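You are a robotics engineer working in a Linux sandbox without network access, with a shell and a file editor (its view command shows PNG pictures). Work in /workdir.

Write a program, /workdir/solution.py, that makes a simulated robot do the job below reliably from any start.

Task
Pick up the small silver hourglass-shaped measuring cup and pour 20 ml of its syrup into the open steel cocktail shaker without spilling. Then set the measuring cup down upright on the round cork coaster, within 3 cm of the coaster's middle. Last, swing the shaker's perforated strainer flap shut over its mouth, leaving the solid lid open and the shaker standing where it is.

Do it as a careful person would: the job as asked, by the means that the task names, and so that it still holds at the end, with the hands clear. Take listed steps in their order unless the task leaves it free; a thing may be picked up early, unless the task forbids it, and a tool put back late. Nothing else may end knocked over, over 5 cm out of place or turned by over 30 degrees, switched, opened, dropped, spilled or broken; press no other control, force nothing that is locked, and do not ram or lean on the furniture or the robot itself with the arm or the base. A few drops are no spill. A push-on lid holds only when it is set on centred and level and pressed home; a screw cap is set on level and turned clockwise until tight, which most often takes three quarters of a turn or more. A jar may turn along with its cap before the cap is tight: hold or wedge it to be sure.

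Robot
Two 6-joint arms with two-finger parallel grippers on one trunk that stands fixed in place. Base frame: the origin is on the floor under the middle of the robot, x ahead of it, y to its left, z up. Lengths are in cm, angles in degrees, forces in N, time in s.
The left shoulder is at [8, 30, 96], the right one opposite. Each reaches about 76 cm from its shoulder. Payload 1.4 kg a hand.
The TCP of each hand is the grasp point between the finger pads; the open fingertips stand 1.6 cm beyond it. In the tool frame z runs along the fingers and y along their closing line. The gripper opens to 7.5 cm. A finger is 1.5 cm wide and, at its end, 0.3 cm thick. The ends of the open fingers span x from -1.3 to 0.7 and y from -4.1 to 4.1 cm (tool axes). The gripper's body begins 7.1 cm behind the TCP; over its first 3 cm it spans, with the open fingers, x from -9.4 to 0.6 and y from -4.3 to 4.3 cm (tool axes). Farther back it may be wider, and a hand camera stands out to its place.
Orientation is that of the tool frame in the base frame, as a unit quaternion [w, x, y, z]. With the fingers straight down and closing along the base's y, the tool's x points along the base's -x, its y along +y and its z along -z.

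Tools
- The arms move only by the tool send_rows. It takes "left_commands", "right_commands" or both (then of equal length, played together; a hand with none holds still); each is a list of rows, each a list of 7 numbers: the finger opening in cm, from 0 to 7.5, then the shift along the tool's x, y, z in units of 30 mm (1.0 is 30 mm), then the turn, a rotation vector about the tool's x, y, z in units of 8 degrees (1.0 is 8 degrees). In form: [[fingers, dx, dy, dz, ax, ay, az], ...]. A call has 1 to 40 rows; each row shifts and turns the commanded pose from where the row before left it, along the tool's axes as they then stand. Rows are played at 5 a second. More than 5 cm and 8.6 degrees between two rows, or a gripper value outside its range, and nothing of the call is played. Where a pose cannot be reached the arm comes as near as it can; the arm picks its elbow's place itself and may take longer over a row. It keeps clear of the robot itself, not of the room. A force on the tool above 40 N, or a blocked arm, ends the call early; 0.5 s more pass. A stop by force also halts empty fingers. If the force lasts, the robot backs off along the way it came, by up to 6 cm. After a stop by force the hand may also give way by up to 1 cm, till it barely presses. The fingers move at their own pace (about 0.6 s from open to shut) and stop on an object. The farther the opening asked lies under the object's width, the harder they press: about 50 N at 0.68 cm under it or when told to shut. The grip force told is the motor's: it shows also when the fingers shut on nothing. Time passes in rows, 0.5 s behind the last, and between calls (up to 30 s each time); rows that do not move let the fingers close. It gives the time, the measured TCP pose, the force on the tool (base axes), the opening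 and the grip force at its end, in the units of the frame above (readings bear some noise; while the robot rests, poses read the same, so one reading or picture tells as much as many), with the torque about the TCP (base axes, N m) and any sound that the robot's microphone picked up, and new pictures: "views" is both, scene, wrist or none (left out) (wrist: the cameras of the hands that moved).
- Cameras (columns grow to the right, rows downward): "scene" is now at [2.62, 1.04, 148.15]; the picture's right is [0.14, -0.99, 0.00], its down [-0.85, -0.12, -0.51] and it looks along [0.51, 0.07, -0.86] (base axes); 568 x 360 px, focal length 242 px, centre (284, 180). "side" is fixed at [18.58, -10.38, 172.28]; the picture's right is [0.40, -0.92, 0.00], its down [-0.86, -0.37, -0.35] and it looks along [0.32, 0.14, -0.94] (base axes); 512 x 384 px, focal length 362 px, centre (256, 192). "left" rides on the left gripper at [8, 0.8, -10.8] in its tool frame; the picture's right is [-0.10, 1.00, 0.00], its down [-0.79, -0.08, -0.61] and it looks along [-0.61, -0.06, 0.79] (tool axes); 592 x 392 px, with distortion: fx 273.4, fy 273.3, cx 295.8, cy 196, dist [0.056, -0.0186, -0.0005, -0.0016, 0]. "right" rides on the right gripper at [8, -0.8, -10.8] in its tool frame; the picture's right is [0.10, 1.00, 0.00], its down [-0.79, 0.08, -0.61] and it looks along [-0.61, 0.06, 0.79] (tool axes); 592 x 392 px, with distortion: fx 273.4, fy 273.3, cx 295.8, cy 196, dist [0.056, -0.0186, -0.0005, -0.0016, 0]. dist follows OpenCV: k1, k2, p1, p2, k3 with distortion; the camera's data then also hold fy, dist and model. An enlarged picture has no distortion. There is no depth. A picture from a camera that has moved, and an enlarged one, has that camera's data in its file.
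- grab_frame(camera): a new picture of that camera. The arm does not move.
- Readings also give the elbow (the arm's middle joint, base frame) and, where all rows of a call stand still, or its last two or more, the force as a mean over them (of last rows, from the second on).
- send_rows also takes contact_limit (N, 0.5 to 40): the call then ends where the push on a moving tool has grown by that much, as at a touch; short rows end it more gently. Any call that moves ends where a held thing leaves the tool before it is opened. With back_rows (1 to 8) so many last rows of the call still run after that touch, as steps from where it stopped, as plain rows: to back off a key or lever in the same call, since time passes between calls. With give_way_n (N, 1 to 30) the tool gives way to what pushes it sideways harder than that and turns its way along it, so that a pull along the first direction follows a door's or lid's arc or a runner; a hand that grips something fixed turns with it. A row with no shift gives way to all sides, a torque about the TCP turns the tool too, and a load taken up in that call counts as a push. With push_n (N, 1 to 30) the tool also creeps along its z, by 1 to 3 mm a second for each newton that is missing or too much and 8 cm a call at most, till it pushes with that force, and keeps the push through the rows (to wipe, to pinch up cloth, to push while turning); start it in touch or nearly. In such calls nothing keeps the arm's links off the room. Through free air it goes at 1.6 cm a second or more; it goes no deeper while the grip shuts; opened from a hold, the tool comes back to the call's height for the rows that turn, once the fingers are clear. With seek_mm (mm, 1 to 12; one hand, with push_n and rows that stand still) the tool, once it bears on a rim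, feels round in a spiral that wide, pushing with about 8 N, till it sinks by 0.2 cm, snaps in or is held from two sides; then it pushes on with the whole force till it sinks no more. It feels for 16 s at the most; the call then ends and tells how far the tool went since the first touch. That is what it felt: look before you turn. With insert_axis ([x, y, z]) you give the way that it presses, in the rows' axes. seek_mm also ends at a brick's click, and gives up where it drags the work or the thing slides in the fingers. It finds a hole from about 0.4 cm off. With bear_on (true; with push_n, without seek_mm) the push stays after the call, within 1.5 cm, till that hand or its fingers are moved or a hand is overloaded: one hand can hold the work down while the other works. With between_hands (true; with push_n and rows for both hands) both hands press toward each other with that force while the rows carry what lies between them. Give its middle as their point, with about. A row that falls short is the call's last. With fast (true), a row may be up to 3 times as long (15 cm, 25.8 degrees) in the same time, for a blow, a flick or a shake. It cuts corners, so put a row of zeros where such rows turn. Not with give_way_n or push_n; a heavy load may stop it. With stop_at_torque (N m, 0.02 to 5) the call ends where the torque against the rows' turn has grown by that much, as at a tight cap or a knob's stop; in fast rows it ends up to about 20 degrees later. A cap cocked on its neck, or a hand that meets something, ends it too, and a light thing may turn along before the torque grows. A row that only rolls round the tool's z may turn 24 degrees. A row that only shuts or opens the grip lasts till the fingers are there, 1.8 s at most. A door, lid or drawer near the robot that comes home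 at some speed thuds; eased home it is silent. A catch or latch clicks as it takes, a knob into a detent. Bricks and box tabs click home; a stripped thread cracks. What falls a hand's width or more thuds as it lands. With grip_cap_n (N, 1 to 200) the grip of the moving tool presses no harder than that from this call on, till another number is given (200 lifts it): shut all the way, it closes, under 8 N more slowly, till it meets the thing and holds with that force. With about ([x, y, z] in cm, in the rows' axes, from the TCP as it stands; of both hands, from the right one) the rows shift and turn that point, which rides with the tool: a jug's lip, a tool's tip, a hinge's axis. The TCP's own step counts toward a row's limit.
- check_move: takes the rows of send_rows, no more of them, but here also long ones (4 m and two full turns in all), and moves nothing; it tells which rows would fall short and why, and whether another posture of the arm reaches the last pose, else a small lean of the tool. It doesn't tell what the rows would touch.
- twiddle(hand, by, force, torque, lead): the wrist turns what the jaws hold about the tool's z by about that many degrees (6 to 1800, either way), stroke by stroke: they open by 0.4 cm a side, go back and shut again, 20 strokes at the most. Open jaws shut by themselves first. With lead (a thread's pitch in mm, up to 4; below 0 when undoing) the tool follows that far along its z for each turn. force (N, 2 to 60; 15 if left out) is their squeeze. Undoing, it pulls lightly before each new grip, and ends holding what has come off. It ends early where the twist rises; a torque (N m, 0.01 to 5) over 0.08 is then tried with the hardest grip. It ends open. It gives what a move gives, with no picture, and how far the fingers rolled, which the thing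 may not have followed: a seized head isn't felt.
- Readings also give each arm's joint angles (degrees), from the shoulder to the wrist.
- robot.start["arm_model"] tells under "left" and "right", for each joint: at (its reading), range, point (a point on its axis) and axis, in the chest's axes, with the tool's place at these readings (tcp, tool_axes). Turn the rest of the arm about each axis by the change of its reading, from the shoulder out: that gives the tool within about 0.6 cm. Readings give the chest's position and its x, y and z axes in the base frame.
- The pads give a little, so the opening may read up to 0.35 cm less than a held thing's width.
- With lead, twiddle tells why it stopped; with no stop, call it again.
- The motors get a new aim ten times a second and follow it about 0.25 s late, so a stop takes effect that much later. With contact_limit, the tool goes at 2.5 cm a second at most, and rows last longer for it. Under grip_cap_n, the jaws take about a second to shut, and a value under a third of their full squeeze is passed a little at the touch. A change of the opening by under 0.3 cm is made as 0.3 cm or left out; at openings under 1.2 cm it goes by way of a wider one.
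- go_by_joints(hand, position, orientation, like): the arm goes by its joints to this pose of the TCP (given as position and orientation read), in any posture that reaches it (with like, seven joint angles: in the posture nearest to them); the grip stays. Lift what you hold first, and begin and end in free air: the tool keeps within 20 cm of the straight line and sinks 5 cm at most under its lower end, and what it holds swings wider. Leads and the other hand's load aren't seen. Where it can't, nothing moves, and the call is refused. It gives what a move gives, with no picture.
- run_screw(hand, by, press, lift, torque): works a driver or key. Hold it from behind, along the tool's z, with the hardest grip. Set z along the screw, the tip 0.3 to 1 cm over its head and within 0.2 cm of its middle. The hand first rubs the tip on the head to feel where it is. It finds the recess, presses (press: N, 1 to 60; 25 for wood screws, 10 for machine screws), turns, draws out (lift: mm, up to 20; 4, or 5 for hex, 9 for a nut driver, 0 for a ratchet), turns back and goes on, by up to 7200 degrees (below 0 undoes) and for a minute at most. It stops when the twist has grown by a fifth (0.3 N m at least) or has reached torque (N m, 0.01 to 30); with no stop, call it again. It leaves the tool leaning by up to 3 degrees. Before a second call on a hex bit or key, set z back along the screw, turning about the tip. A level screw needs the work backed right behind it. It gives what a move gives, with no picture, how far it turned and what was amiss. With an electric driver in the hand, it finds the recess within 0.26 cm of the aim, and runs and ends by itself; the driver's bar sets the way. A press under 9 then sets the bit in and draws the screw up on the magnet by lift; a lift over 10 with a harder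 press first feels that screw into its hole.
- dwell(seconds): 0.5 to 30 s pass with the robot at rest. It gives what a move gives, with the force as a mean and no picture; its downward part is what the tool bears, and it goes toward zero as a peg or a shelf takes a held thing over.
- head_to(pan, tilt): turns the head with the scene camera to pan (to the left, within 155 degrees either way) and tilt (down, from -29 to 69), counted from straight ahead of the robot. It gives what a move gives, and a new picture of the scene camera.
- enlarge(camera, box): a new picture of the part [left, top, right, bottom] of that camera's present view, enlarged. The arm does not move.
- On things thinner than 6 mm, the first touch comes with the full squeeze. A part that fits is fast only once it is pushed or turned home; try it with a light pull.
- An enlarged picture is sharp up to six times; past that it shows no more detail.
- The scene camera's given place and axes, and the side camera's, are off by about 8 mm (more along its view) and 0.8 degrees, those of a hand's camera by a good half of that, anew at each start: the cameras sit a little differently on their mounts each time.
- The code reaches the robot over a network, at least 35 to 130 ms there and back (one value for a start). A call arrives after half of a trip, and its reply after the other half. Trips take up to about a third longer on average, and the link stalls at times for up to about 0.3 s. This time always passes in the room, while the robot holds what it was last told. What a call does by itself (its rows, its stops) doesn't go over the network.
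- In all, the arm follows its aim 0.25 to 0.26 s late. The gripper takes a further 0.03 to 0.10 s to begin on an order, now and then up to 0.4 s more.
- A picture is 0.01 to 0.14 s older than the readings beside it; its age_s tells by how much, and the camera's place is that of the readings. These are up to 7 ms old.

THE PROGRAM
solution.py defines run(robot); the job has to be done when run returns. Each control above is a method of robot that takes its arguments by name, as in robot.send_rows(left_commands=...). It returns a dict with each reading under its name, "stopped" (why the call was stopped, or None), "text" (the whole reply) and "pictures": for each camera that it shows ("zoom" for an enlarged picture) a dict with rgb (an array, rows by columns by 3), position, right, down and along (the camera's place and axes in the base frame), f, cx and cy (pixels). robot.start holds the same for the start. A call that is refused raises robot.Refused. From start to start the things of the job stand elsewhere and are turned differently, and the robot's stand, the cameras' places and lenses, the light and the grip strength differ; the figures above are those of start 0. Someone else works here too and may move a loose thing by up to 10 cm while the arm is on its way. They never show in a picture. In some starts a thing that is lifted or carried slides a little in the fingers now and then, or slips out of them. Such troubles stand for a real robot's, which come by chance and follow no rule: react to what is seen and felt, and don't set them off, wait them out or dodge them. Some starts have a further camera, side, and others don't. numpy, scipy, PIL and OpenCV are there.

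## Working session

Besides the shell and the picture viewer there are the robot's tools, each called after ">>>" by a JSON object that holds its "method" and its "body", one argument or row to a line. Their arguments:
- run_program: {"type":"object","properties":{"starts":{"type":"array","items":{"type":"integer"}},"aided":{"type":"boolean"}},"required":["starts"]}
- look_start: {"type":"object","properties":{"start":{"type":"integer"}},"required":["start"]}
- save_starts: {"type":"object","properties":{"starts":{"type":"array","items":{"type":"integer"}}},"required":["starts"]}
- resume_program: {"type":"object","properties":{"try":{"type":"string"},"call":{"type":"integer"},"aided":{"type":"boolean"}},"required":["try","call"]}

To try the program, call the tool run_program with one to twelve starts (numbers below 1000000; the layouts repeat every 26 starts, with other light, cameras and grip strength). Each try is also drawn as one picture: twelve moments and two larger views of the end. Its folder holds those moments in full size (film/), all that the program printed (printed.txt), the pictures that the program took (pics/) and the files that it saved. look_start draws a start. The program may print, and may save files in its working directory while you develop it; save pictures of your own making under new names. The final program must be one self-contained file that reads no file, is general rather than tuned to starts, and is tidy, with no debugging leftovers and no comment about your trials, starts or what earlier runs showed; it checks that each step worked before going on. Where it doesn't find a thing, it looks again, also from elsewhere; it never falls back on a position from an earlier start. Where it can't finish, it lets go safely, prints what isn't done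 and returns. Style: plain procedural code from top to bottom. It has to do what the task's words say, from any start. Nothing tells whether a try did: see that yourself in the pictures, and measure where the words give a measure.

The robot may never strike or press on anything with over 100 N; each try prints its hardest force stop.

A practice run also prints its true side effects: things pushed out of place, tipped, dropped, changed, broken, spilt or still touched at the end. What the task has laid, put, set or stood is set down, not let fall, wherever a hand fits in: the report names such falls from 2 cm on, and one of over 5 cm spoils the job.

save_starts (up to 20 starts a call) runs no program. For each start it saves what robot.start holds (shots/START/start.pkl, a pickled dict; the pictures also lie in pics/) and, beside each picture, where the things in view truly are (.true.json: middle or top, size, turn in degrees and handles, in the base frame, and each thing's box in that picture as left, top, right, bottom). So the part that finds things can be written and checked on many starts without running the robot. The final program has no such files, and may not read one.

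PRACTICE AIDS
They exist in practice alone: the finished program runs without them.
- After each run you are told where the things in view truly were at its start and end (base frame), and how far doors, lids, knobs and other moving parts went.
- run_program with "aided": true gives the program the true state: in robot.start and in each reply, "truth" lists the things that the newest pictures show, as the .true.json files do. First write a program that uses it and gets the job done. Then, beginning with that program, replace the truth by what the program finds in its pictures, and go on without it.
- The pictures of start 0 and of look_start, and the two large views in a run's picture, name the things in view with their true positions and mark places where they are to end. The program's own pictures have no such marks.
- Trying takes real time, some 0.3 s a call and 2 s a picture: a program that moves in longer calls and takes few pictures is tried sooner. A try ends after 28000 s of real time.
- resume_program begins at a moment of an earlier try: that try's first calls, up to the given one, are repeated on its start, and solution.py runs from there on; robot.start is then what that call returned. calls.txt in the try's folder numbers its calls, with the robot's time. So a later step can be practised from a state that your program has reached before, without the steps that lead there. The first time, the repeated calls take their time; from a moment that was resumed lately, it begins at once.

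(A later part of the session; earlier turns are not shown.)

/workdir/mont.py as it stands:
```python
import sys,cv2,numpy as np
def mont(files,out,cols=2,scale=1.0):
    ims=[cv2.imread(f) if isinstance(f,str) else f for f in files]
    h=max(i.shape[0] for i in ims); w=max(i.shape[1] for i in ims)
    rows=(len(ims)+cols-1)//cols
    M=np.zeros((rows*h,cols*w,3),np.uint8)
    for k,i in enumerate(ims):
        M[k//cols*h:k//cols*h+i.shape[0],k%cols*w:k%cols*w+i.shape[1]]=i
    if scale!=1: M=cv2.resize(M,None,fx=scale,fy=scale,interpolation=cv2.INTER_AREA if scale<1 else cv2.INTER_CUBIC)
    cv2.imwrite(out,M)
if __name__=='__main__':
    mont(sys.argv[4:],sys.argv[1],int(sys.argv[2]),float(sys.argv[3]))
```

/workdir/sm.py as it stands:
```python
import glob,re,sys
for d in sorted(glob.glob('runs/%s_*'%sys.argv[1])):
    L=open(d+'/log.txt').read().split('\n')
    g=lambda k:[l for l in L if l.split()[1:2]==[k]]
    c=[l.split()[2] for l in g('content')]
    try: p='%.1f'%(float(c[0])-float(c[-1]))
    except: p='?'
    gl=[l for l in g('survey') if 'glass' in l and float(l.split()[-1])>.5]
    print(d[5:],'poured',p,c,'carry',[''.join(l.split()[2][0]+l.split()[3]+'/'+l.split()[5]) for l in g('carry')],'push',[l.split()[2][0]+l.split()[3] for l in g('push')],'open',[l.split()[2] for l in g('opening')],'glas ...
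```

```bash
cd /workdir && cat parts/70_job.py
```

```text
# ---------------------------------------------------------------- the steps of the job


def travel(robot, arm, scene, goal):
    """Go to a pose by a clear way. If the arm is stopped, its way back is the last stretch that it came."""
    rating, route, path = plan_route(arm, scene, goal)
    LOG("route", rating, len(route), goal)
    if rating < -0.1:
        raise Trouble(f"the {arm['hand']} hand has no clear way")
    arm["lead"], arm["way_back"] = ORIGIN, []
    try:
        move(robot, arm, route, step=3.0 if arm["cup"] is None else 2.0)
    except Trouble:
        reached = np.argmin([np.linalg.norm(pose[0] - arm["pose"][0]) for pose in path])
        arm["way_back"] = path[:reached][::-1][:4]
        raise
    if arm["adrift"]:
        regain_aim(robot, arm)


def park(robot, arm, scene):
    goal = parked(arm["hand"])
    if np.linalg.norm(arm["pose"][0] - goal[0]) > 3:
        travel(robot, arm, scene, goal)


def find_things(robot, arms, scene):
    """Find the things with the head's camera and, where that fails, from the parked hands. The glass may be lacking."""
    found = look_over(robot, scene, THINGS)
    missing = {name for name in THINGS if name not in (scene if name == "glass" else found)}
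    for take in [partial(head_picture, robot, scene)] + [partial(hand_picture, robot, arm) for arm in arms.values()]:
        if missing:
            afresh = {key: value for key, value in scene.items() if key not in missing}
            missing -= set(survey(take, afresh, [name for name in THINGS if name in missing]))
            scene.update(afresh)
    if missing - {"glass"}:
        raise Trouble(f"can't find the {' or the '.join(missing)}")


def undisturbed(robot, arm, scene, names):
    """Check that nobody has moved the things. Gives the names of those that the head's camera sees."""
    found = look_over(robot, dict(scene), names, arm)
    for name, distance in found.items():
        if distance > MOVED:
            raise Trouble(f"the {name} has been moved")
    return found


def confirm(robot, arm, scene, name):
    """On arriving before a thing: see that all stands as planned, and take its exact place from the hand."""
    seen_from_above = name in undisturbed(robot, arm, scene, standing(scene))
    if not (sight(robot, arm, scene, name, 4.0) or seen_from_above and sight(robot, arm, scene, name, 7.0)):
        raise Trouble(f"the hand's camera doesn't find the {name}")


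def watch_shaker(robot, arm, scene):
    """Close to the shaker: see that it is still there, with whichever camera has it in view."""
    seen_from_above = undisturbed(robot, arm, scene, ["shaker"])
    if not (sight(robot, arm, scene, "shaker", 2.0) or seen_from_above) and should_show(arm, scene, "shaker"):
        raise Trouble("the shaker has gone from before the hand")


def pick_up(robot, arm, scene, way, yaw):
    def at_cup(*offset):
        return beside(scene["cup"], wanted_grip(way), yaw, *offset)

    set_fingers(robot, arm, 7.5)
    travel(robot, arm, scene, at_cup(*STAND_OFF[-1]))
    confirm(robot, arm, scene, "cup")
    for k in 1, 0:
        arm["way_back"] = [at_cup(*offset) for offset in STAND_OFF[k:]]
        go_to(robot, arm, at_cup(*STAND_OFF[k]), within=0.35, angle=1.5)
        if not sight(robot, arm, scene, "cup", 1.5):
            raise Trouble("the cup has gone from before the fingers")
    go_to(robot, arm, at_cup(), 0.8, within=0.2, angle=1.2)
    set_fingers(robot, arm, 0.0, 8, grip_cap_n=GRIP_FORCE)
    if abs(arm["width"] - way[2]) > 0.65:
        set_fingers(robot, arm, 7.5)
        raise Trouble("the fingers haven't closed on the cup as they should")
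    lifted, cup = at_cup(0, LIFTS[0]), scene.pop("cup")
    arm.update(cup=compose(inverse(arm["pose"]), cup), way=way, held_width=arm["width"], lean=cup[1][:, 2] @ turn(yaw * UP),
               most_lean=7, way_back=[])
    go_to(robot, arm, lifted, 0.8, within=0.4, angle=1.5)
    check_grip(robot, arm)


def upright(arm, place, yaw):
    """The pose of a cup that stands at a place, in the terms of this hand's readings."""
    return place, leaning_to(turn(yaw * UP) @ arm["lean"])


def standing_grip(arm):
    """The grip on the cup. If it has swung in the fingers, it may lean a little to keep the hand's camera up."""
    grip = grip_of(arm["cup"])
    short = np.clip(arm["way"][1] - 3 - (angle_between(grip[1][:, 2], UP) - 90), 0, arm["most_lean"])
    return compose((np.zeros(3), turn(short * LEFT)), grip)


def holding_over(arm, place, yaw, lift):
    return beside(upright(arm, place, yaw), standing_grip(arm), yaw, 0, lift)


def set_down(robot, arm, scene, place, yaw):
    """Lower the cup, which is held over a place, till it stands; let go and draw back."""
    go_to(robot, arm, holding_over(arm, place, yaw, LIFTS[0] - 0.4), within=0.4)
    press_down(robot, arm, holding_over(arm, place, yaw, 0)[0][2])
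    scene["cup"], grip = upright(arm, compose(arm["pose"], arm["cup"])[0], yaw), standing_grip(arm)
    arm.update(cup=None, way_back=[beside(scene["cup"], grip, yaw, *offset) for offset in STAND_OFF])
    set_fingers(robot, arm, 7.5)
    back_out(robot, arm)
    park(robot, arm, scene)


def back_out(robot, arm):
    way_back, arm["way_back"] = arm["way_back"], []
    if way_back:
        move(robot, arm, way_back, 1.2, 4.0)


def shift_cup(robot, arms, scene, goal):
    """Move the standing cup to another place. Held by its rim, it goes low over the top, so that it can't fall far."""
    plans = {hand: plan_carry(hand, scene, scene["cup"][0], goal) for hand in SIDE}
    hand = min(plans, key=lambda hand: plans[hand][0])
    (cost, stops), arm, offset = plans[hand], arms[hand], scene["offset"]
    LOG("carry", hand, cost, len(stops), max(stop[1] for stop in stops), stops[0][2], stops[-1][2])
    if cost > 40:
        raise Trouble("there is no clear way for the cup")
    pick_up(robot, arm, scene, RIM, stops[0][2])
    for k, (place, lift, yaw) in enumerate(stops[1:], 2):
        place = place + scene["offset"] - offset
        go_to(robot, arm, holding_over(arm, place, yaw, lift), 1.0, within=0.6, angle=2.0)
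        check_grip(robot, arm)
        if grip_of(arm["cup"])[0][2] > RIM[0][2] + 1.5 and k < len(stops):
            raise Trouble("the cup slides in the fingers")
        if k % 3 == (len(stops) - 2) % 3:
            undisturbed(robot, arm, scene, standing(scene))
    set_down(robot, arm, scene, place, yaw)
    find_things(robot, arms, scene)


def cup_content(robot, scene, most):
    """The syrup in the standing cup, in ml and no more than given, as the head's camera sees it; None if it doesn't show."""
    volumes, cup = [], scene["cup"]
    for _ in range(3):
        pic = head_picture(robot, scene, round_about("cup", cup[0]))
        cup, quality = locate(pic, cup_outline, cup, 0.5, 0.5, [0.5, 0.5, 0.01])
        level, strength = syrup_level(pic, cup, np.interp(most, VOLUMES, LEVELS))
        LOG("level", level, strength, quality, pic, cup_outline, cup)
        if quality > 0.4 and strength > 0.2:
            volumes.append(np.interp(level, LEVELS, VOLUMES))
    return np.median(volumes) if volumes else None


def tipped(arm, scene, plan, tilt):
    return pouring(scene["shaker"], grip_of(arm["cup"]), *plan[:3], tilt, np.interp(tilt, POUR_TILTS, plan[3]))


def pour(robot, arm, scene, tilt):
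    """Tip the cup over the shaker's mouth up to a tilt against the shaker's axis, as the first and fullest views give it."""
    plan = plan_pour(arm["hand"], scene, grip_of(arm["cup"]))[1]
    target = placed(scene["shaker"], shaker_outline(np.array([0, 0, 50.0]))[0][::6])
    travel(robot, arm, scene, plan_view(arm, scene, target, [0], tipped(arm, scene, plan, 0)))
    check_grip(robot, arm)
    confirm(robot, arm, scene, "shaker")
    rating, plan = plan_pour(arm["hand"], scene, grip_of(arm["cup"]))
    LOG("pour", rating, np.hstack(plan))
    if rating < -0.15:
        raise Trouble("the shaker is out of reach")
    travel(robot, arm, scene, tipped(arm, scene, plan, 0))
    check_grip(robot, arm)
    if grip_of(arm["cup"])[0][0] < WAIST[0][0] - 1.6:
        raise Trouble("the cup slides toward the fingertips")
    now, uprights = 0, [scene["shaker"][1][:, 2]]
    for stop, angle in (POUR_TILTS[1], 4.0), (40, 1.5), (tilt - 8, 1.5), (tilt - 1.5, 1.2):
        arm["way_back"] = [tipped(arm, scene, plan, t) for t in np.linspace(now, 0, 6)]
        move(robot, arm, [tipped(arm, scene, plan, t) for t in np.linspace(now, stop, 5)[1:]], 0.8, angle)
        now = stop
        check_grip(robot, arm)
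        watch_shaker(robot, arm, scene)
        uprights.append(scene["shaker"][1][:, 2])
        scene["shaker"] = stood_along(scene["shaker"], np.mean(uprights[:3], 0))
        go_to(robot, arm, tipped(arm, scene, plan, now), within=0.5, angle=1.5)
        LOG("tilt", now, angle_between(compose(arm["pose"], arm["cup"])[1][:, 2], scene["shaker"][1][:, 2]))
    go_to(robot, arm, tipped(arm, scene, plan, tilt), within=0.6, angle=0.7)
    play(robot, arm, [arm["aim"]] * 20)
    check_grip(robot, arm)
    LOG("tilt", tilt, angle_between(compose(arm["pose"], arm["cup"])[1][:, 2], scene["shaker"][1][:, 2]))
    arm["way_back"] = [tipped(arm, scene, plan, t) for t in np.linspace(tilt, 0, 8)[1:]]


def read_opening(robot, scene):
    """Measure the strainer's angle with the head's camera."""
    pic = head_picture(robot, scene, ball(scene["shaker"][0] + 2 * UP, 10))
    shaker, _ = locate(pic, outline_of(scene, "shaker"), scene["shaker"], 1.0, 1.0, [1, 1, 2])
    angle, score = strainer_angle(pic, shaker)
    LOG("opening", angle, score, pic, lambda eye: shaker_outline(eye, angle), shaker)
    scene["opening"] = angle


def push_strainer(robot, arms, scene):
    """One stroke of the shut fingers that swings the strainer toward the mouth."""
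    plans = {hand: plan_push(hand, scene) for hand in SIDE}
    hand = min(plans, key=lambda hand: plans[hand][0])
    arm = arms[hand]
    set_fingers(robot, arm, 0.0, 6)
    target = placed(scene["shaker"], shaker_outline(np.array([0, 0, 50.0]), scene["opening"])[0][::6])
    travel(robot, arm, scene, plan_view(arm, scene, target, [0, 10, 20], plans[hand][1][0]))
    confirm(robot, arm, scene, "shaker")
    cost, poses, end = plan_push(hand, scene)
    LOG("push", hand, cost, end, *DBG)
    if cost > 25:
        raise Trouble("the strainer is out of reach")
    poses = [plan_clearing(hand, scene, poses[0]), *poses, plan_clearing(hand, dict(scene, opening=end), poses[-1])]
    stroke = [compose(inverse(scene["shaker"]), pose) for pose in poses]
    travel(robot, arm, scene, poses[0])
    trim(robot, arm, poses[0], 0.4)
    watch_shaker(robot, arm, scene)
    poses = [compose(scene["shaker"], pose) for pose in stroke]
    for k, opening in enumerate([scene["opening"], *np.linspace(scene["opening"], end, len(poses) - 4)], 1):
        arm["way_back"] = poses[:k][::-1]
        go_to(robot, arm, poses[k], 0.8, within=0.35, angle=2.0)
        scene["opening"] = opening
    if end == 0:
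        press_down(robot, arm, poses[-3][0][2], 1.2)
    arm["way_back"] = []
    move(robot, arm, poses[-2:], step=0.8)
    park(robot, arm, scene)


def stand_at_edge(robot, arm, scene):
    """Leave the cup, which is held by its waist, near the worktop's edge; it leans no more than it must for that."""
    def rating():
        return stand_ratings(arm["hand"], scene, place, standing_grip(arm))[YAWS == yaw]

    for most_lean in 7, 11, 15:
        arm["most_lean"] = most_lean
        options = [(cost + cost_of(plan_route(arm, scene, holding_over(arm, *spot, 7))[0]), *spot)
                   for cost, *spot in edge_spots(arm["hand"], scene, standing_grip(arm), scene["coaster"][0])[:8]]
        if any(option[0] < 10 for option in options):
            break
    place, yaw = best_spot(options)
    planned = rating()
    travel(robot, arm, scene, holding_over(arm, place, yaw, 7))
    check_grip(robot, arm)
    if rating() < min(planned, 0) - 0.1:
        raise Trouble("the cup has swung in the fingers")
    undisturbed(robot, arm, scene, standing(scene))
    set_down(robot, arm, scene, place, yaw)


def stand_nearby(robot, arm, scene):
    """Leave the cup, which is held by its rim, as near as may be, at a place from which it can be taken again."""
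    def cost(place):
        carrying = between(holding_over(arm, here, yaw, lift), holding_over(arm, place, yaw, LIFTS[0]), 2.0, 9.0)
        taking = [beside((place, np.eye(3)), wanted_grip(RIM), yaw, *offset) for offset in ((0, 0), *STAND_OFF)]
        rating = min(merit(arm["hand"], poses, scene, hand_points(7.5, cup), (1.2, 5.0), ("cup", "top")).min()
                     for poses, cup in ((carrying, arm["cup"]), (taking, None)))
        return 3 * cost_of(rating) + 0.25 * np.linalg.norm(place - here) + 2 * (not in_the_open(scene, place))

    yaw, foot = azimuth_of(arm["pose"][1][:, 2]), compose(arm["pose"], arm["cup"])[0]
    here = np.r_[foot[:2], scene["top"][0][2]]
    lift = max(LIFTS[0], foot[2] - here[2])
    spots = here + grid(span(12, 2), span(12, 2), [0.0])
    on_top = (np.abs(placed(inverse(scene["top"]), spots)[:, :2]) < np.subtract(TOP_HALF, 4)).all(1)
    place = min([*spots[on_top & off_coaster(scene, spots)], scene["coaster"][0]], key=cost)
    LOG("nearby", here, place, cost(place))
    if np.linalg.norm(place - here) > 1:
        go_to(robot, arm, holding_over(arm, here, yaw, lift), 0.8, within=0.6)
        move(robot, arm, [holding_over(arm, place, yaw, lift)], 1.0)
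    set_down(robot, arm, scene, place, yaw)


def take_by_waist(robot, arms, scene):
    """Pick the cup up with a hand that can pour from it, after moving it near the worktop's edge if need be."""
    grip = wanted_grip(WAIST)
    hand = max(SIDE, key=lambda hand: min(plan_pour(hand, scene, grip)[0], 0.45) + 0.01 * SIDE[hand])
    if plan_stand(hand, scene, scene["cup"][0], grip)[0] < 0.2:
        shift_cup(robot, arms, scene, best_spot(edge_spots(hand, scene, grip, scene["cup"][0]))[0])
    rating, yaw = plan_stand(hand, scene, scene["cup"][0], grip)
    LOG("waist", hand, rating, yaw)
    if rating < -0.1:
        raise Trouble("the cup's waist is out of reach")
    pick_up(robot, arms[hand], scene, WAIST, yaw)
    return arms[hand]


def pour_dose(robot, arms, scene, job):
    """Pour till the cup has lost the dose. Each further pour tips it farther, by what is still missing."""
    for _ in range(4):
        content = cup_content(robot, scene, job["keep"] + 7 if "aim" in job else VOLUMES[-1])
        LOG("content", content, job)
        if content is None and "aim" not in job:
            shift_cup(robot, arms, scene, best_spot(edge_spots("left", scene, wanted_grip(WAIST), scene["cup"][0]))[0])
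            continue
        if "keep" in job and (content is None or content < job["keep"] + 1.5):
            return
        if "keep" not in job and content < DOSE - 2:
            raise Trouble("the cup holds too little syrup")
        arm = take_by_waist(robot, arms, scene)
        keep = job.setdefault("keep", max(content - DOSE, 0))
        aim = job["aim"] - 0.8 * (content - keep) if "aim" in job else keep
        pour(robot, arm, scene, np.interp(aim, KEPT, KEPT_TILTS))
        job["aim"] = aim
        back_out(robot, arm)
        stand_at_edge(robot, arm, scene)
        find_things(robot, arms, scene)
    raise Trouble("the dose isn't reached")


def off_centre(scene):
    return np.linalg.norm((scene["cup"][0] - scene["coaster"][0])[:2])


def leave_cup(robot, arms, scene, job):
    for _ in range(3):
        if off_centre(scene) > job.get("leeway", 2.0):
            shift_cup(robot, arms, scene, scene["coaster"][0])
    if off_centre(scene) > job.setdefault("leeway", 2.6):
        raise Trouble("the cup stands off the coaster's middle")


def shut_strainer(robot, arms, scene, job):
    read_opening(robot, scene)
    for _ in range(3):
        if scene["opening"] > 3:
            push_strainer(robot, arms, scene)
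            read_opening(robot, scene)
    if scene["opening"] > 3:
        raise Trouble("the strainer still stands open")


def check_cup(robot, arms, scene, job):
    look_over(robot, scene, ["coaster", "cup"])
    if off_centre(scene) > job["leeway"]:
        raise Trouble("the cup no longer stands in the coaster's middle")


def recover(robot, arms, scene):
    """After a trouble: back out of any tight place, stand the cup on the worktop, clear the view and forget the hands' sightings."""
    for hand, arm in arms.items():
        scene["mishaps"].append((hand, arm["pose"]))
        if arm["cup"] is not None and robot.dwell(seconds=1.0)[hand + "_gripper_width"] < LOST_WIDTH:
            arm.update(cup=None, way_back=arm["way_back"] or [shifted(arm["pose"], 6 * UP)])
        back_out(robot, arm)
        if arm["cup"] is not None:
            look_over(robot, scene, standing(scene), arm)
            (stand_at_edge if arm["way"] == WAIST else stand_nearby)(robot, arm, scene)
        park(robot, arm, scene)
    shift_scene(scene, np.r_[-scene["offset"][:2], TOP_HEIGHT - scene["top"][0][2]])


def get_bearings(robot, arms):
    """Clear the view, find the worktop and the things on it, and set the arms' readings right by them."""
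    for hand, arm in arms.items():
        move(robot, arm, [parked(hand)], step=3.0)
    scene = find_top(robot)
    look_over(robot, scene, THINGS)
    for arm in arms.values():
        calibrate(robot, arm, scene)
    return scene


def run(robot):
    """After a trouble the steps go on from the pouring or, once that is done, from the coaster."""
    arms = {hand: new_arm(robot, hand) for hand in SIDE}
    steps = [(pour_dose, "pouring 20 ml"), (leave_cup, "setting the cup on the coaster"), (shut_strainer, "shutting the strainer"),
             (check_cup, "seeing that the cup is still on the coaster")]
    scene, job, step = None, {}, 0
    for attempts_left in range(23, -1, -1):
        try:
            if scene is None:
                scene = get_bearings(robot, arms)
            else:
                recover(robot, arms, scene)
            if attempts_left < 2:
                break
            find_things(robot, arms, scene)
            for step in range(min(step, 1), len(steps)):
                steps[step][0](robot, arms, scene, job)
            print("Done.")
            return
        except (Trouble, robot.Refused) as trouble:
            print(f"Trouble: {trouble}")
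            LOG("TROUBLE", trouble)
    print("Not done:", ", ".join(text for _, text in steps[step:]))
```

```bash
cd /workdir && python3 sm.py 038; grep -v " rows \|true cup\| survey " runs/038_start27/log.txt | cut -c1-260 | head -70
```

```text
038_start18 poured 20.5 ['24.86', '4.37'] carry ['r0.75/2.20', 'r0.56/2.20'] push ['r0.09'] open ['102.00', '0'] glass 12 reach 0 | 0
038_start27 poured 19.8 ['20.27', '0.43'] carry ['r1.20/2.20'] push ['r0.12'] open ['100.00', '0'] glass 10 reach 0 | 0
038_start32 poured 20.3 ['26.80', '6.53'] carry ['l1.70/2.20'] push ['r0.09'] open ['101.00', '0.00'] glass 12 reach 0 | 0
038_start37 poured 20.2 ['25.79', '5.57'] carry ['l0.70/2.20', 'r1.51/2.20'] push ['l0.39'] open ['103.00', '0'] glass 11 reach 0 | 0
038_start39 poured 20.6 ['25.03', '4.44'] carry ['r1.17/2.20', 'l0.51/2.20'] push ['l4.25', 'r0.60'] open ['103.00', '47.00', '1.00'] glass 14 reach 0 | 0
038_start45 poured 20.2 ['24.94', '4.75'] carry ['r0.89/2.20'] push ['l0.09'] open ['102.00', '0'] glass 8 reach 0 | 0
038_start46 poured 20.3 ['26.45', '6.16'] carry ['l1.23/2.20'] push ['l0.09'] open ['102.00', '0'] glass 9 reach 0 | 0
038_start47 poured 0.0 ['24.63'] carry [] push [] open [] glass 5 reach 0 | 116 the left hand has no clear way 116 the left hand has no clear way 116 the left hand has no clear way 116 the left hand has no clear way 116 the left hand has no clear way 24
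038_start5 poured 19.4 ['25.70', '6.32'] carry ['r0.35/2.20', 'r0.57/2.20'] push ['r0.11'] open ['101.00', '0'] glass 1 reach 0 | 0
038_start50 poured 20.4 ['25.08', '4.68'] carry ['l0.26/2.20', 'r0.82/2.20'] push ['r0.11'] open ['101.00', '0'] glass 12 reach 0 | 0
6 calibrate2 left [ 4.   -2.87 -3.1 ] [0.14 0.62 0.46] 0.63 lean [2.76 4.07] #1
6 calibrate2 right [-0.31  2.89 -2.2 ] [ 0.15 -0.23  0.18] 0.60 lean [-2.88 -0.37] #2
6 level 7.37 0.80 0.73 lean [ 0.65 -0.05] #3
6 level 7.38 0.76 0.72 lean [0.85 0.01] #4
6 level 7.39 0.87 0.74 lean [0.9  0.49] #5
6 content 20.27 {}
6 waist left 0.55 -70
6 route 0.71 3 [32.92 20.67 79.3 ] z[ 0.3  -0.82 -0.48]
17 sight cup [-0.38 -0.23 -0.21] 0.73 lean [ 1.55 -1.62] #6
23 sight cup [-0.03  0.1   0.16] 0.70 lean [ 1.16 -0.8 ] #7
25 sight cup [-0.07  0.21  0.13] 0.59 lean [ 1.08 -1.72] #8
35 grip [ 3.77 -0.14 -0.06] z[-0.95  0.01 -0.31] 0.75 lean [ 2.68 -3.8 ] #9
35 route 0.33 3 [59.44 18.   87.44] z[ 0.95  0.04 -0.31]
41 grip [4.18 0.13 0.1 ] z[-0.93 -0.01 -0.36] 0.65 lean [-1.81 -1.62] #10
41 sight shaker [ 0.23 -1.27  0.92] 0.65 lean [-1.36  1.66] #11
41 pour 0.03 [ -13.42 -105.      1.     13.     14.     14.     13.     14.     13.     12.  ]
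41 route 0.36 3 [71.99  4.29 96.84] z[ 0.91 -0.23 -0.34]
49 grip [4.18 0.16 0.13] z[-0.93 -0.01 -0.37] 0.59 lean [-0.7   1.06] #12
51 grip [4.2  0.15 0.13] z[-0.93 -0.01 -0.37] 0.66 lean [ -8.37 -13.95] #13
51 sight shaker [ 0.06 -0.36 -0.31] 0.40 lean [-0.45  1.04] #14
54 tilt 18.00 17.66
58 grip [4.09 0.18 0.49] z[-0.93 -0.02 -0.37] 0.71 lean [-17.42 -31.82] #15
58 sight shaker [-0.02 -0.06 -0.03] 0.58 lean [-0.56  0.92] #16
65 tilt 40 40.16
71 grip [4.15 0.16 0.54] z[-0.93 -0.02 -0.36] 0.77 lean [-27.12 -47.85] #17
71 sight shaker [ 0.11  0.06 -0.17] 0.29 lean [-1.91  1.44] #18
77 tilt 74.22 74.34
80 grip [4.14 0.23 0.62] z[-0.93 -0.03 -0.36] 0.72 lean [-26.9  -49.61] #19
80 sight shaker [-0.22  0.12  0.2 ] 0.40 lean [0.31 0.2 ] #20
88 tilt 80.72 80.64
94 grip [4.09 0.18 0.6 ] z[-0.93 -0.03 -0.37] 0.75 lean [-27.41 -49.62] #21
94 tilt 82.22 82.34
100 edge 1.42 [37.59 11.38 72.69] -70
100 route 0.89 3 [38.07 10.14 83.68] z[ 0.31 -0.86 -0.4 ]
108 grip [4.06 0.22 0.61] z[-0.93 -0.03 -0.37] 0.72 lean [ 1.37 -2.39] #22
124 pressed [ 1.78  1.44  1.17  0.94  0.49  0.22 -0.02 -0.36 -0.55 -0.54 -0.55 -0.53]
131 route 0.95 4 [30. 35. 96.] z[ 0.44 -0.37 -0.82]
134 level 3.85 0.34 0.78 lean [0.42 0.81] #23
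134 level 3.84 0.44 0.77 lean [0.47 0.89] #24
134 level 3.85 0.39 0.79 lean [0.5  0.89] #25
134 content 0.43 {'keep': np.float64(0.2665705884097207), 'aim': np.float64(0.2665705884097207)}
134 carry right 1.20 8 2.20 70 70
134 route 1.00 3 [35.14  1.35 81.79] z[ 0.24  0.65 -0.72]
141 sight cup [-0.06  1.37 -0.74] 0.58 lean [-0.83 -0.  ] #26
148 sight cup [ 0.05  0.05 -0.06] 0.57 lean [-1.03 -0.27] #27
150 sight cup [ 0.05 -0.03 -0.04] 0.60 lean [0.07 1.1 ] #28
160 grip [3.84 0.07 1.92] z[-0.82  0.01 -0.57] 0.63 lean [0.32 3.15] #29
163 grip [3.91 0.12 3.09] z[-0.75 -0.   -0.66] 0.72 lean [-1.75 -4.92] #30
166 grip [3.85 0.15 3.09] z[-0.75 -0.   -0.66] 0.66 lean [-0.05  0.89] #31
170 grip [3.86 0.19 3.1 ] z[-0.75 -0.01 -0.66] 0.66 lean [0.66 0.77] #32
173 grip [3.86 0.16 3.08] z[-0.75 -0.01 -0.66] 0.62 lean [-0.61  0.53] #33
175 grip [3.87 0.14 3.1 ] z[-0.75 -0.01 -0.67] 0.66 lean [-0.42  0.5 ] #34
179 grip [3.86 0.16 3.08] z[-0.75 -0.01 -0.66] 0.65 lean [0.01 1.07] #35
182 grip [3.82 0.19 3.09] z[-0.75 -0.01 -0.66] 0.57 lean [0.08 0.93] #36
193 pressed [1.88 1.44 1.34 1.12 0.82 0.45 0.31 0.15 0.12 0.11]
199 route 1.00 1 [ 30. -35.  96.] z[ 0.44  0.37 -0.82]
203 opening 100.00 0.45 lean [ 0.18 -0.  ] #37
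211 route 0.95 1 [ 67.94 -15.36  95.79] z[ 0.52  0.77 -0.37]
216 sight shaker [-0.68  0.06  0.01] 0.59 lean [-0.17 -0.3 ] #38
216 push right 0.12 0.00 [1.   1.   1.   1.   1.   1.   1.   0.98 0.95 0.94 0.95 0.78 0.78] ['7400', '7400', '7400', '7400', '7400', '7400', '7400', '7400', '7400', '7400', '7400']
216 route 0.97 1 [ 71.55 -12.42  93.92] z[ 0.71  0.52 -0.48]
224 sight shaker [-0.07 -0.63  0.12] 0.60 lean [-0.13 -0.43] #39
254 pressed [-0.13 -0.36 -0.37 -0.35]
259 route 1.00 3 [ 30. -35.  96.] z[ 0.44  0.37 -0.82]
264 opening 0 0.42 lean [0.16 0.25] #40
```

```bash
cd /workdir && ls runs/038_start27 runs/038_start27/film | head -120 | tr '\n' ' '; echo; cat runs/038_start27/printed.txt | head; cat log.py | head -70; cat sm.py
```

```text
runs/038_start27: calibrate201.pkl.gz calibrate202.pkl.gz calls.txt film film.png fit01_calibrate2.jpg fit02_calibrate2.jpg fit03_level.jpg fit04_level.jpg fit05_level.jpg fit06_sight.jpg fit07_sight.jpg fit08_sight.jpg fit09_grip.jpg fit10_grip.jpg fit11_sight.jpg fit12_grip.jpg fit13_grip.jpg fit14_sight.jpg fit15_grip.jpg fit16_sight.jpg fit17_grip.jpg fit18_sight.jpg fit19_grip.jpg fit20_sight.jpg fit21_grip.jpg fit22_grip.jpg fit23_level.jpg fit24_level.jpg fit25_level.jpg fit26_sight.jpg fit27_sight.jpg fit28_sight.jpg fit29_grip.jpg fit30_grip.jpg fit31_grip.jpg fit32_grip.jpg fit33_grip.jpg fit34_grip.jpg fit35_grip.jpg fit36_grip.jpg fit37_opening.jpg fit38_sight.jpg fit39_sight.jpg fit40_opening.jpg grip09.pkl.gz grip10.pkl.gz grip12.pkl.gz grip13.pkl.gz grip15.pkl.gz grip17.pkl.gz grip19.pkl.gz grip21.pkl.gz grip22.pkl.gz grip29.pkl.gz grip30.pkl.gz grip31.pkl.gz grip32.pkl.gz grip33.pkl.gz grip34.pkl.gz grip35.pkl.gz grip36.pkl.gz level03.pkl.gz level04.pkl.gz level05.pkl.gz level23.pkl.gz level24.pkl.gz level25.pkl.gz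 log.txt opening37.pkl.gz opening40.pkl.gz pics printed.txt sight06.pkl.gz sight07.pkl.gz sight08.pkl.gz sight11.pkl.gz sight14.pkl.gz sight16.pkl.gz sight18.pkl.gz sight20.pkl.gz sight26.pkl.gz sight27.pkl.gz sight28.pkl.gz sight38.pkl.gz sight39.pkl.gz solution.py  runs/038_start27/film: 00_0s.png 01_9s.png 02_34s.png 03_54s.png 04_71s.png 05_88s.png 06_114s.png 07_134s.png 08_159s.png 09_186s.png 10_235s.png 11_265s.png 
Done.
real 1172 s
import time as _time
_LOG={'n':0,'t':0,'truth':{},'f':None}
def LOG(kind,*a):
    if _LOG['f'] is None: _LOG['f']=open('log.txt','w'); np.set_printoptions(precision=2,suppress=True,linewidth=200)
    a=list(a)
    if kind=='prior': _LOG['prior']=a; return
    if kind=='rows':
        hand,n,r,arm=a; _LOG['t']=r['time']; _LOG['reply']=r
        extra=[l for l in r['text'].split('\n') if 'reach' in l or 'heard' in l]
        a=[hand[0],n,arm['pose'][0].round(1),'lag',(arm['pose'][0]-arm['aim'][0]).round(1),'lead',arm['lead'][0].round(1),'F',np.array(r[hand+'_contact_force']),'w',r[hand+'_gripper_width'],'ff',r[hand+'_finger_force'],'q',np.array(r[hand+'_joint angles']).round(),r['stopped'] or '',*extra]
    elif len(a)>=3 and isinstance(a[-3],dict) and 'rgb' in a[-3]:
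        pic,outline,pose=a[-3:]; _LOG['n']+=1; a=a[:-3]+['lean',np.degrees(pose[1][:2,2]),'#%d'%_LOG['n']]
        im=draw(pic,[(outline_at(pic,outline,pose)[0],(0,255,0))])
        if 'mask' in pic: im[pic['mask']>0,2]=np.minimum(im[pic['mask']>0,2].astype(int)+50,255)
        cv2.imwrite(f"fit{_LOG['n']:02d}_{kind}.jpg",im)
        import pickle,gzip; pickle.dump(({k:v for k,v in pic.items() if isinstance(k,str) and k!='gradient'},pose,_LOG.get('prior'),dict(_LOG['truth']),_LOG.get('reply',{}).get('time')),gzip.open(f"{kind}{_LOG['n']:02d}.pkl.gz",'wb',1))
    f=lambda x: f'{x:.2f}' if isinstance(x,(float,np.floating)) else (f'{x[0]} z{x[1][:,2]}' if isinstance(x,tuple) and len(x)==2 and np.shape(x[1])==(3,3) else str(x))
    print(f"{_LOG['t']:.0f}",kind,*map(f,a),file=_LOG['f'],flush=True)
_run=run
def run(robot):
    enlarge=robot.enlarge
    def spy(**k):
        r=enlarge(**k)
        for t in r.get('truth',[]): _LOG['truth'][t['name']]=t
        j=truth(r,'jigger')
        if j and k['camera']!='scene': LOG('   true cup',j['centre'],j['tilt'])
        return r
    try: robot.enlarge=spy
    except Exception as e: print('no spy',e)
    t=_time.time(); _run(robot); print('real',round(_time.time()-t),'s')
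import glob,re,sys
for d in sorted(glob.glob('runs/%s_*'%sys.argv[1])):
    L=open(d+'/log.txt').read().split('\n')
    g=lambda k:[l for l in L if l.split()[1:2]==[k]]
    c=[l.split()[2] for l in g('content')]
    try: p='%.1f'%(float(c[0])-float(c[-1]))
    except: p='?'
    gl=[l for l in g('survey') if 'glass' in l and float(l.split()[-1])>.5]
    print(d[5:],'poured',p,c,'carry',[''.join(l.split()[2][0]+l.split()[3]+'/'+l.split()[5]) for l in g('carry')],'push',[l.split()[2][0]+l.split()[3] for l in g('push')],'open',[l.split()[2] for l in g('opening')],'glass',len(gl),'reach',sum('out of reach' in l for l in L),'|',*[l.replace('TROUBLE ','')[:60] for l in g('TROUBLE')][:5],len(g('TROUBLE')))
```

```bash
cd /workdir && cat parts/50_survey.py
```

```text
# ---------------------------------------------------------------- looking


def standing(scene):
    return [name for name in THINGS if name in scene]


def ball(centre, radius):
    return centre + radius * unit(grid([-1.0, 0, 1], [-1.0, 0, 1], [-1.0, 1]))


def round_about(name, place, more=0.0):
    middle, radius = THINGS[name][1:3]
    return ball(place + middle * UP, radius + more)


def enlarged(robot, camera, view, points):
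    """An enlarged picture of the part of a camera's view that holds the points."""
    size, u = size_of(view), project(view, points)
    low, high = np.clip(u.min(0), 0, size), np.clip(u.max(0), 0, size)
    half = size / 2 * np.clip(((high - low) / size).max(), 1 / 6, 1)
    middle = np.clip((low + high) / 2, half, size - half)
    box = [int(round(v)) for v in (*(middle - half), *(middle + half))]
    return dict(robot.enlarge(camera=camera, box=box)["pictures"]["zoom"])


def turn_head(robot, direction):
    tilt = np.clip(angle_between(direction, UP) - 90, -25, 68)
    return dict(robot.head_to(pan=float(azimuth_of(direction)), tilt=float(tilt))["pictures"]["scene"])


def head_picture(robot, scene, points):
    """An enlarged picture of the head's camera, with its offset from the hands' readings allowed for."""
    pic = enlarged(robot, "scene", scene["view"], points - scene["offset"])
    return moved_camera(pic, (scene["offset"], np.eye(3)))


def hand_picture(robot, arm, points):
    """An enlarged picture of a hand's camera, with its seat allowed for."""
    seated = compose(arm["pose"], arm["seat"])
    pic = enlarged(robot, arm["hand"], moved_camera(arm["view"], seated), points)
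    return moved_camera(pic, compose(seated, inverse(arm["read"])))


def masked(pic, pose, parts):
    """A picture with the pixels marked that these parts of a hand and its load cover."""
    mask = np.zeros(pic["rgb"].shape[:2], np.uint8)
    for points in parts:
        pixels = np.clip(project(pic, placed(pose, points)), -9e3, 9e3)
        cv2.fillConvexPoly(mask, cv2.convexHull(np.int32(pixels)), 1)
    return dict(pic, mask=cv2.dilate(mask, np.ones((7, 7), np.uint8)))


def in_the_way(arm):
    """The parts of a hand and its load that show in its camera; the gripper's body comes first."""
    load = [] if arm["cup"] is None else [cup_points(arm["cup"], heights) for heights in (CUP_Z[:2], CUP_Z[2:])]
    return [body_points()[:42], *np.split(finger_points(arm["width"]), 2), *load]


def cork_patches(pic):
    """Where a coaster would lie, for each patch of cork colour; the largest first."""
    rgb = cv2.GaussianBlur(pic["rgb"].astype(np.float32), (0, 0), 1.2) + 20
    yellow = (np.minimum(rgb[..., 0], rgb[..., 1]) - rgb[..., 2]) / rgb.sum(2)
    _, _, stats, middles = cv2.connectedComponentsWithStats(np.uint8(yellow - np.median(yellow) > 0.052))
    rays = [ray_of(pic, middles[k]) for k in np.argsort(-stats[1:, 4])[:3] + 1 if stats[k, 4] > 60]
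    return [pic["position"] + ray * (TOP_HEIGHT + COASTER_HEIGHT - pic["position"][2]) / ray[2] for ray in rays if ray[2] < -0.3]


def fit_top(pic, coaster):
    """The pose of the worktop on which the coaster lies, and the quality of the fit."""
    level, guesses = coaster - COASTER_HEIGHT * UP, []
    places = grid(span(TOP_HALF[0] - 2, 1.5), span(TOP_HALF[1] - 2, 1.5), [0.0])
    for yaw in azimuth_of(coaster) + span(100, 4):
        R = turn(yaw * UP)
        P, T = outline_at(pic, top_outline, (level, R))
        scores = edge_scores(pic, P[::2], T[::2], places @ R.T, 3.5)
        guesses.append((scores.max(), (level + R @ places[scores.argmax()], R)))
    guesses.sort(key=lambda guess: -guess[0])
    return best_fit(locate(pic, top_outline, pose, 3, 2, [0.01, 0.01, 3]) for _, pose in guesses[:4])


def find_top(robot):
    """Look round for the coaster and the worktop under it, and begin the scene with that."""
    pan, tilt = robot.start["head pan, tilt"]
    for by_pan, by_tilt in (0, 0), (30, 0), (-30, 0), (0, -20), (60, -10), (-60, -10):
        view = turn_head(robot, tool_axes(pan + by_pan, tilt + by_tilt)[:, 2])
        for place in cork_patches(view):
            top, quality = fit_top(view, place)
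            if quality > 0.5:
                view = turn_head(robot, top[0] * [0.8, 0.8, 1] - view["position"])
                top, _ = locate(enlarged(robot, "scene", view, over_top(top)), top_outline, top, 2, 3, [0.01, 0.01, 3])
                offset = (TOP_HEIGHT - top[0][2]) * UP
                return {"view": view, "offset": offset, "top": shifted(top, offset), "opening": FLAP_OPEN, "mishaps": []}
    raise Trouble("the worktop with the coaster is nowhere to be seen")


def over_top(top):
    return placed(top, grid([-TOP_HALF[0], TOP_HALF[0]], [-TOP_HALF[1], TOP_HALF[1]], [0, 24]))


def likely_places(pic, scene, name):
    """Where on the worktop a thing may stand, the likeliest first. A known one has not gone far."""
    outline, top = tin_outline if name == "shaker" else outline_of(scene, name), scene["top"]
    shifts = grid(span(4.6, 0.45), span(4.6, 0.45), [0.0]) @ top[1].T
    tiles = placed(top, grid(np.arange(-22.5, 23, 9), np.arange(-18, 19, 9), [THINGS[name][0]]))
    scores = np.hstack([edge_scores(pic, *outline_at(pic, outline, (tile, np.eye(3))), shifts, 1.5) for tile in tiles])
    places = (tiles[:, None] + shifts).reshape(-1, 3)
    if name in scene:
        scores[np.linalg.norm(places - scene[name][0], axis=1) > 15] = -np.inf
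    return places[best_few(scores, places, 3, 2 if name in scene else 4)]


def fit_thing(pic, scene, name, place):
    """The pose of an upright thing near a place on the worktop, and the quality of the fit."""
    outline = outline_of(scene, name)
    if name == "shaker":
        shifts, guesses = grid(span(1.8, 0.2), span(1.8, 0.2), [0.0]), []
        for R in (turn(azimuth * UP) for azimuth in range(0, 360, 12)):
            scores = edge_scores(pic, *outline_at(pic, outline, (place, R)), shifts, 2.0)
            guesses.append((scores.max(), (place + shifts[scores.argmax()], R)))
        guesses.sort(key=lambda guess: -guess[0])
        pose, quality = best_fit(refine(pic, outline, pose, [0.01, 0.01, 8]) for _, pose in guesses[:3])
    else:
        pose, quality = locate(pic, outline, (place, np.eye(3)), 1.5, 2.5, [0.01] * 3)
    height = place[2]
    if name == "cup" and "coaster" in scene and np.linalg.norm(place - scene["coaster"][0]) < COASTER_RADIUS:
        height += COASTER_HEIGHT
    ray = outline_at(pic, outline, pose)[0].mean(0) - pic["position"]
    return shifted(pose, ray * (height - pose[0][2]) / ray[2]), quality


def survey(take, scene, names):
    """Search the worktop for things, in pictures got by take(points). Those that don't show keep their last place.

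    Gives for each thing that shows how far it is from there. A new place takes a clearer fit than the old one.
    """
    def moved(name, pose):
        return np.linalg.norm(pose[0] - scene[name][0]) if name in scene else 0.0

    wide, found = take(over_top(scene["top"])), {}
    for name in names:
        best = None, THINGS[name][3]
        for place in likely_places(wide, scene, name):
            pose, quality = fit_thing(take(round_about(name, place)), scene, name, place)
            LOG("survey", name, pose[0], quality)
            if LOOK_ALIKE.get(name) not in scene or np.linalg.norm(pose[0] - scene[LOOK_ALIKE[name]][0]) > 4:
                best = best_fit([best, (pose, quality - 0.07 * (moved(name, pose) > MOVED))])
            if best[1] > THINGS[name][3] + 0.08:
                break
        if best[0] is not None:
            found[name], scene[name] = moved(name, best[0]), best[0]
    return found


def look_over(robot, scene, names, arm=None):
    """Survey the worktop with the head's camera, blind to the edges of a hand that is over it."""
    def take(points):
        pic = head_picture(robot, scene, points)
        return pic if arm is None else dict(pic, gradient=gradient(masked(pic, arm["pose"], in_the_way(arm))))

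    return survey(take, scene, names)


def calibrate(robot, arm, scene):
    """Find the errors of a parked arm's joint readings, from how the scene lies in its camera."""
    hand, tool = arm["hand"], arm["pose"]
    pic = masked(hand_picture(robot, arm, over_top(scene["top"])), tool, in_the_way(arm))
    P, T = joined([outline_at(pic, outline_of(scene, name), scene[name]) for name in ("top", *standing(scene))])
    picks = np.unique(project(pic, P) // 6 @ [1, 1e5], return_index=True)[1]
    picks = picks[(P[picks] - pic["position"]) @ pic["along"] > 5]
    P, T = P[picks], T[picks]
    twists = grid(*[span(13, 1.5)] * 3)
    R = Rotation.from_rotvec(twists, degrees=True).as_matrix()
    p = tool[0] - R @ tool[0]
    scores = agreement(pic, P, T, p[:, None] + P @ R.transpose(0, 2, 1), 3.5)
    pose, quality = best_fit(refine(pic, lambda eye: (P, T), (p[k], R[k]), [3] * 3, (12, 9, 6, 4, 3, 2, 2))
                             for k in best_few(scores, twists, 3.5, 8))
    LOG("calibrate2", hand, turn_between(pose[1], np.eye(3)), placed(inverse(pose), tool[0]) - tool[0], quality, pic, lambda eye: (P, T), pose)
    if quality > 0.3:
        aim, side = reading_for(arm, arm["aim"]), SIDE[hand]
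        twist = turn_between(pose[1], np.eye(3)) * [side, 1, side]
        arm["joint_errors"] += twist @ ERROR_PATTERN * [side, 1, 1, 1, side, side]
        arm["aim"], arm["pose"] = true_pose(arm, aim), true_pose(arm, arm["read"])
    scene[hand + " wrist error"] = arm["joint_errors"][3]


def shift_scene(scene, by):
    scene.update({key: shifted(scene[key], by) for key in ("top", *standing(scene))}, offset=scene["offset"] + by)


def sight(robot, arm, scene, name, reach):
    """Fit a thing in the hand's camera and bring the scene into line with it. False if it doesn't show there.

    The cup's sides count for little in the search: from close by, the reflections along them look like more sides.
    """
    last, outline, fits = scene[name], outline_of(scene, name), []
    pic = masked(hand_picture(robot, arm, round_about(name, last[0], reach - 1.5)), arm["pose"], in_the_way(arm))
    LOG("prior", last, reach, scene["opening"], arm["pose"], arm["read"])
    sought = partial(cup_outline, side_step=0.7) if name == "cup" else outline
    slack = [4, 4, 3 if name == "shaker" else 0.01]
    for within in (1.5, reach) if reach > 2 else (reach,):
        leans = grid(*[span(within, 4)] * 2) @ [pic["right"], pic["along"]]
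        pose, quality = locate(pic, sought, last, within, within, slack, leans, 6 + len(leans))
        quality = (quality + refine(pic, outline, pose, [0.01] * 3, (2,))[1]) / 2
        fits.append((pose, quality - 0.1 * np.linalg.norm(pose[0] - last[0]) / reach))
    pose, quality = best_fit(fits)
    by = pose[0] - last[0]
    LOG("sight", name, by, quality, pic, outline, pose)
    if quality < THINGS[name][4] or np.linalg.norm(by) > 1.3 * reach:
        return False
    shift_scene(scene, by)
    scene[name] = pose
    return True


def should_show(arm, scene, name):
    view = masked(moved_camera(arm["view"], compose(arm["pose"], arm["seat"])), arm["pose"], in_the_way(arm))
    return in_view(view, outline_at(view, outline_of(scene, name), scene[name])[0]).mean() > 0.3


def fit_held_cup(pic, tool, way, last):
    """The cup's pose in the fingers, and the quality of the fit. It may have slid and swung, and now and then leans sideways."""
    def outline(eye):
        P, T = cup_outline(eye)
        free = (np.abs(P[:, 1]) < way[2] / 2) | (P[:, 2] < CUP_Z[1])
        return P[free], T[free]

    def rating(fit):
        pose, quality = fit
        moved = np.linalg.norm(placed(pose, pivot) - placed(last, pivot)) + angle_between(pose[1][:, 2], last[1][:, 2]) / 10
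        return quality * len(outline_at(pic, outline, pose)[0]) ** 0.5 * (1 - 0.15 * np.tanh(moved))

    def guess(swing, lean, shifts):
        pose = turned_about(turned_about(wanted, pivot, swing * across), (8.5 if way == RIM else 6.0) * UP, lean * away)
        scores = edge_scores(pic, *outline_at(pic, outline, pose), shifts, 1.5)
        return shifted(pose, shifts[scores.argmax()]), scores.max()

    wanted, last = compose(tool, inverse(wanted_grip(way))), compose(tool, last)
    pivot, swings = (8.5 * UP, span(16, 2)) if way == RIM else (2 * UP, np.arange(-6, 27, 1.5))
    across = tool[1][:, 1]
    upward = unit(np.cross(placed(wanted, CUP_Z[1] * UP) - pic["position"], across))
    away, fits = np.cross(across, upward), [refine(pic, outline, last, [1.5] * 3, (3, 2, 2, 2))]
    near = grid(np.arange(-1.4, 0.45, 0.06), np.arange(-0.4, 0.7, 0.2), span(0.15, 0.075))
    far = grid(np.arange(-4.0, 0.45, 0.09), np.arange(-0.7, 1.5, 0.7), span(0.2, 0.1))
    for shifts, leans in (near, [0]), (far, span(10, 2)):
        if shifts is near or max(fits, key=rating)[1] < 0.56:
            guesses = [best_fit(guess(swing, lean, shifts @ [upward, away, across]) for lean in leans)[0] for swing in swings]
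            fits += [refine(pic, outline, pose, [1.5] * 3, (3, 2, 2, 2)) for pose in guesses]
    return max(fits, key=rating)


def check_grip(robot, arm):
    """Make sure that the cup is between the fingers, and find how it sits there."""
    if arm["width"] < LOST_WIDTH:
        raise Trouble("the cup has slipped out")
    middle = placed(arm["pose"], placed(arm["cup"], 3.8 * UP))
    pic = masked(hand_picture(robot, arm, ball(middle, 6.5)), arm["pose"], in_the_way(arm)[:1])
    LOG("prior", compose(arm["pose"], arm["cup"]), arm["pose"], arm["width"])
    fit, quality = fit_held_cup(pic, arm["pose"], arm["way"], arm["cup"])
    LOG("grip", compose(inverse(arm["pose"]), fit), quality, pic, cup_outline, fit)
    stirred, arm["held_width"] = abs(arm["width"] - arm["held_width"]) > 0.08, arm["width"]
    if quality > 0.42:
        arm["cup"] = compose(inverse(arm["pose"]), fit)
    elif stirred:
        raise Trouble("the cup has shifted in the fingers and doesn't show")
```

```bash
cd /workdir && python3 mont.py v/a.png 3 0.6 runs/038_start27/fit03_level.jpg runs/038_start27/fit23_level.jpg runs/038_start27/fit13_grip.jpg runs/038_start27/fit14_sight.jpg runs/038_start27/fit15_grip.jpg runs/038_start27/fit16_sight.jpg runs/038_start27/fit17_grip.jpg runs/038_start27/fit18_sight.jpg runs/038_start27/fit20_sight.jpg; python3 mont.py v/b.png 3 0.7 runs/038_start27/film/0[3-6]*.png runs/038_start27/film/11*.png
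```

```text
(no output)
```

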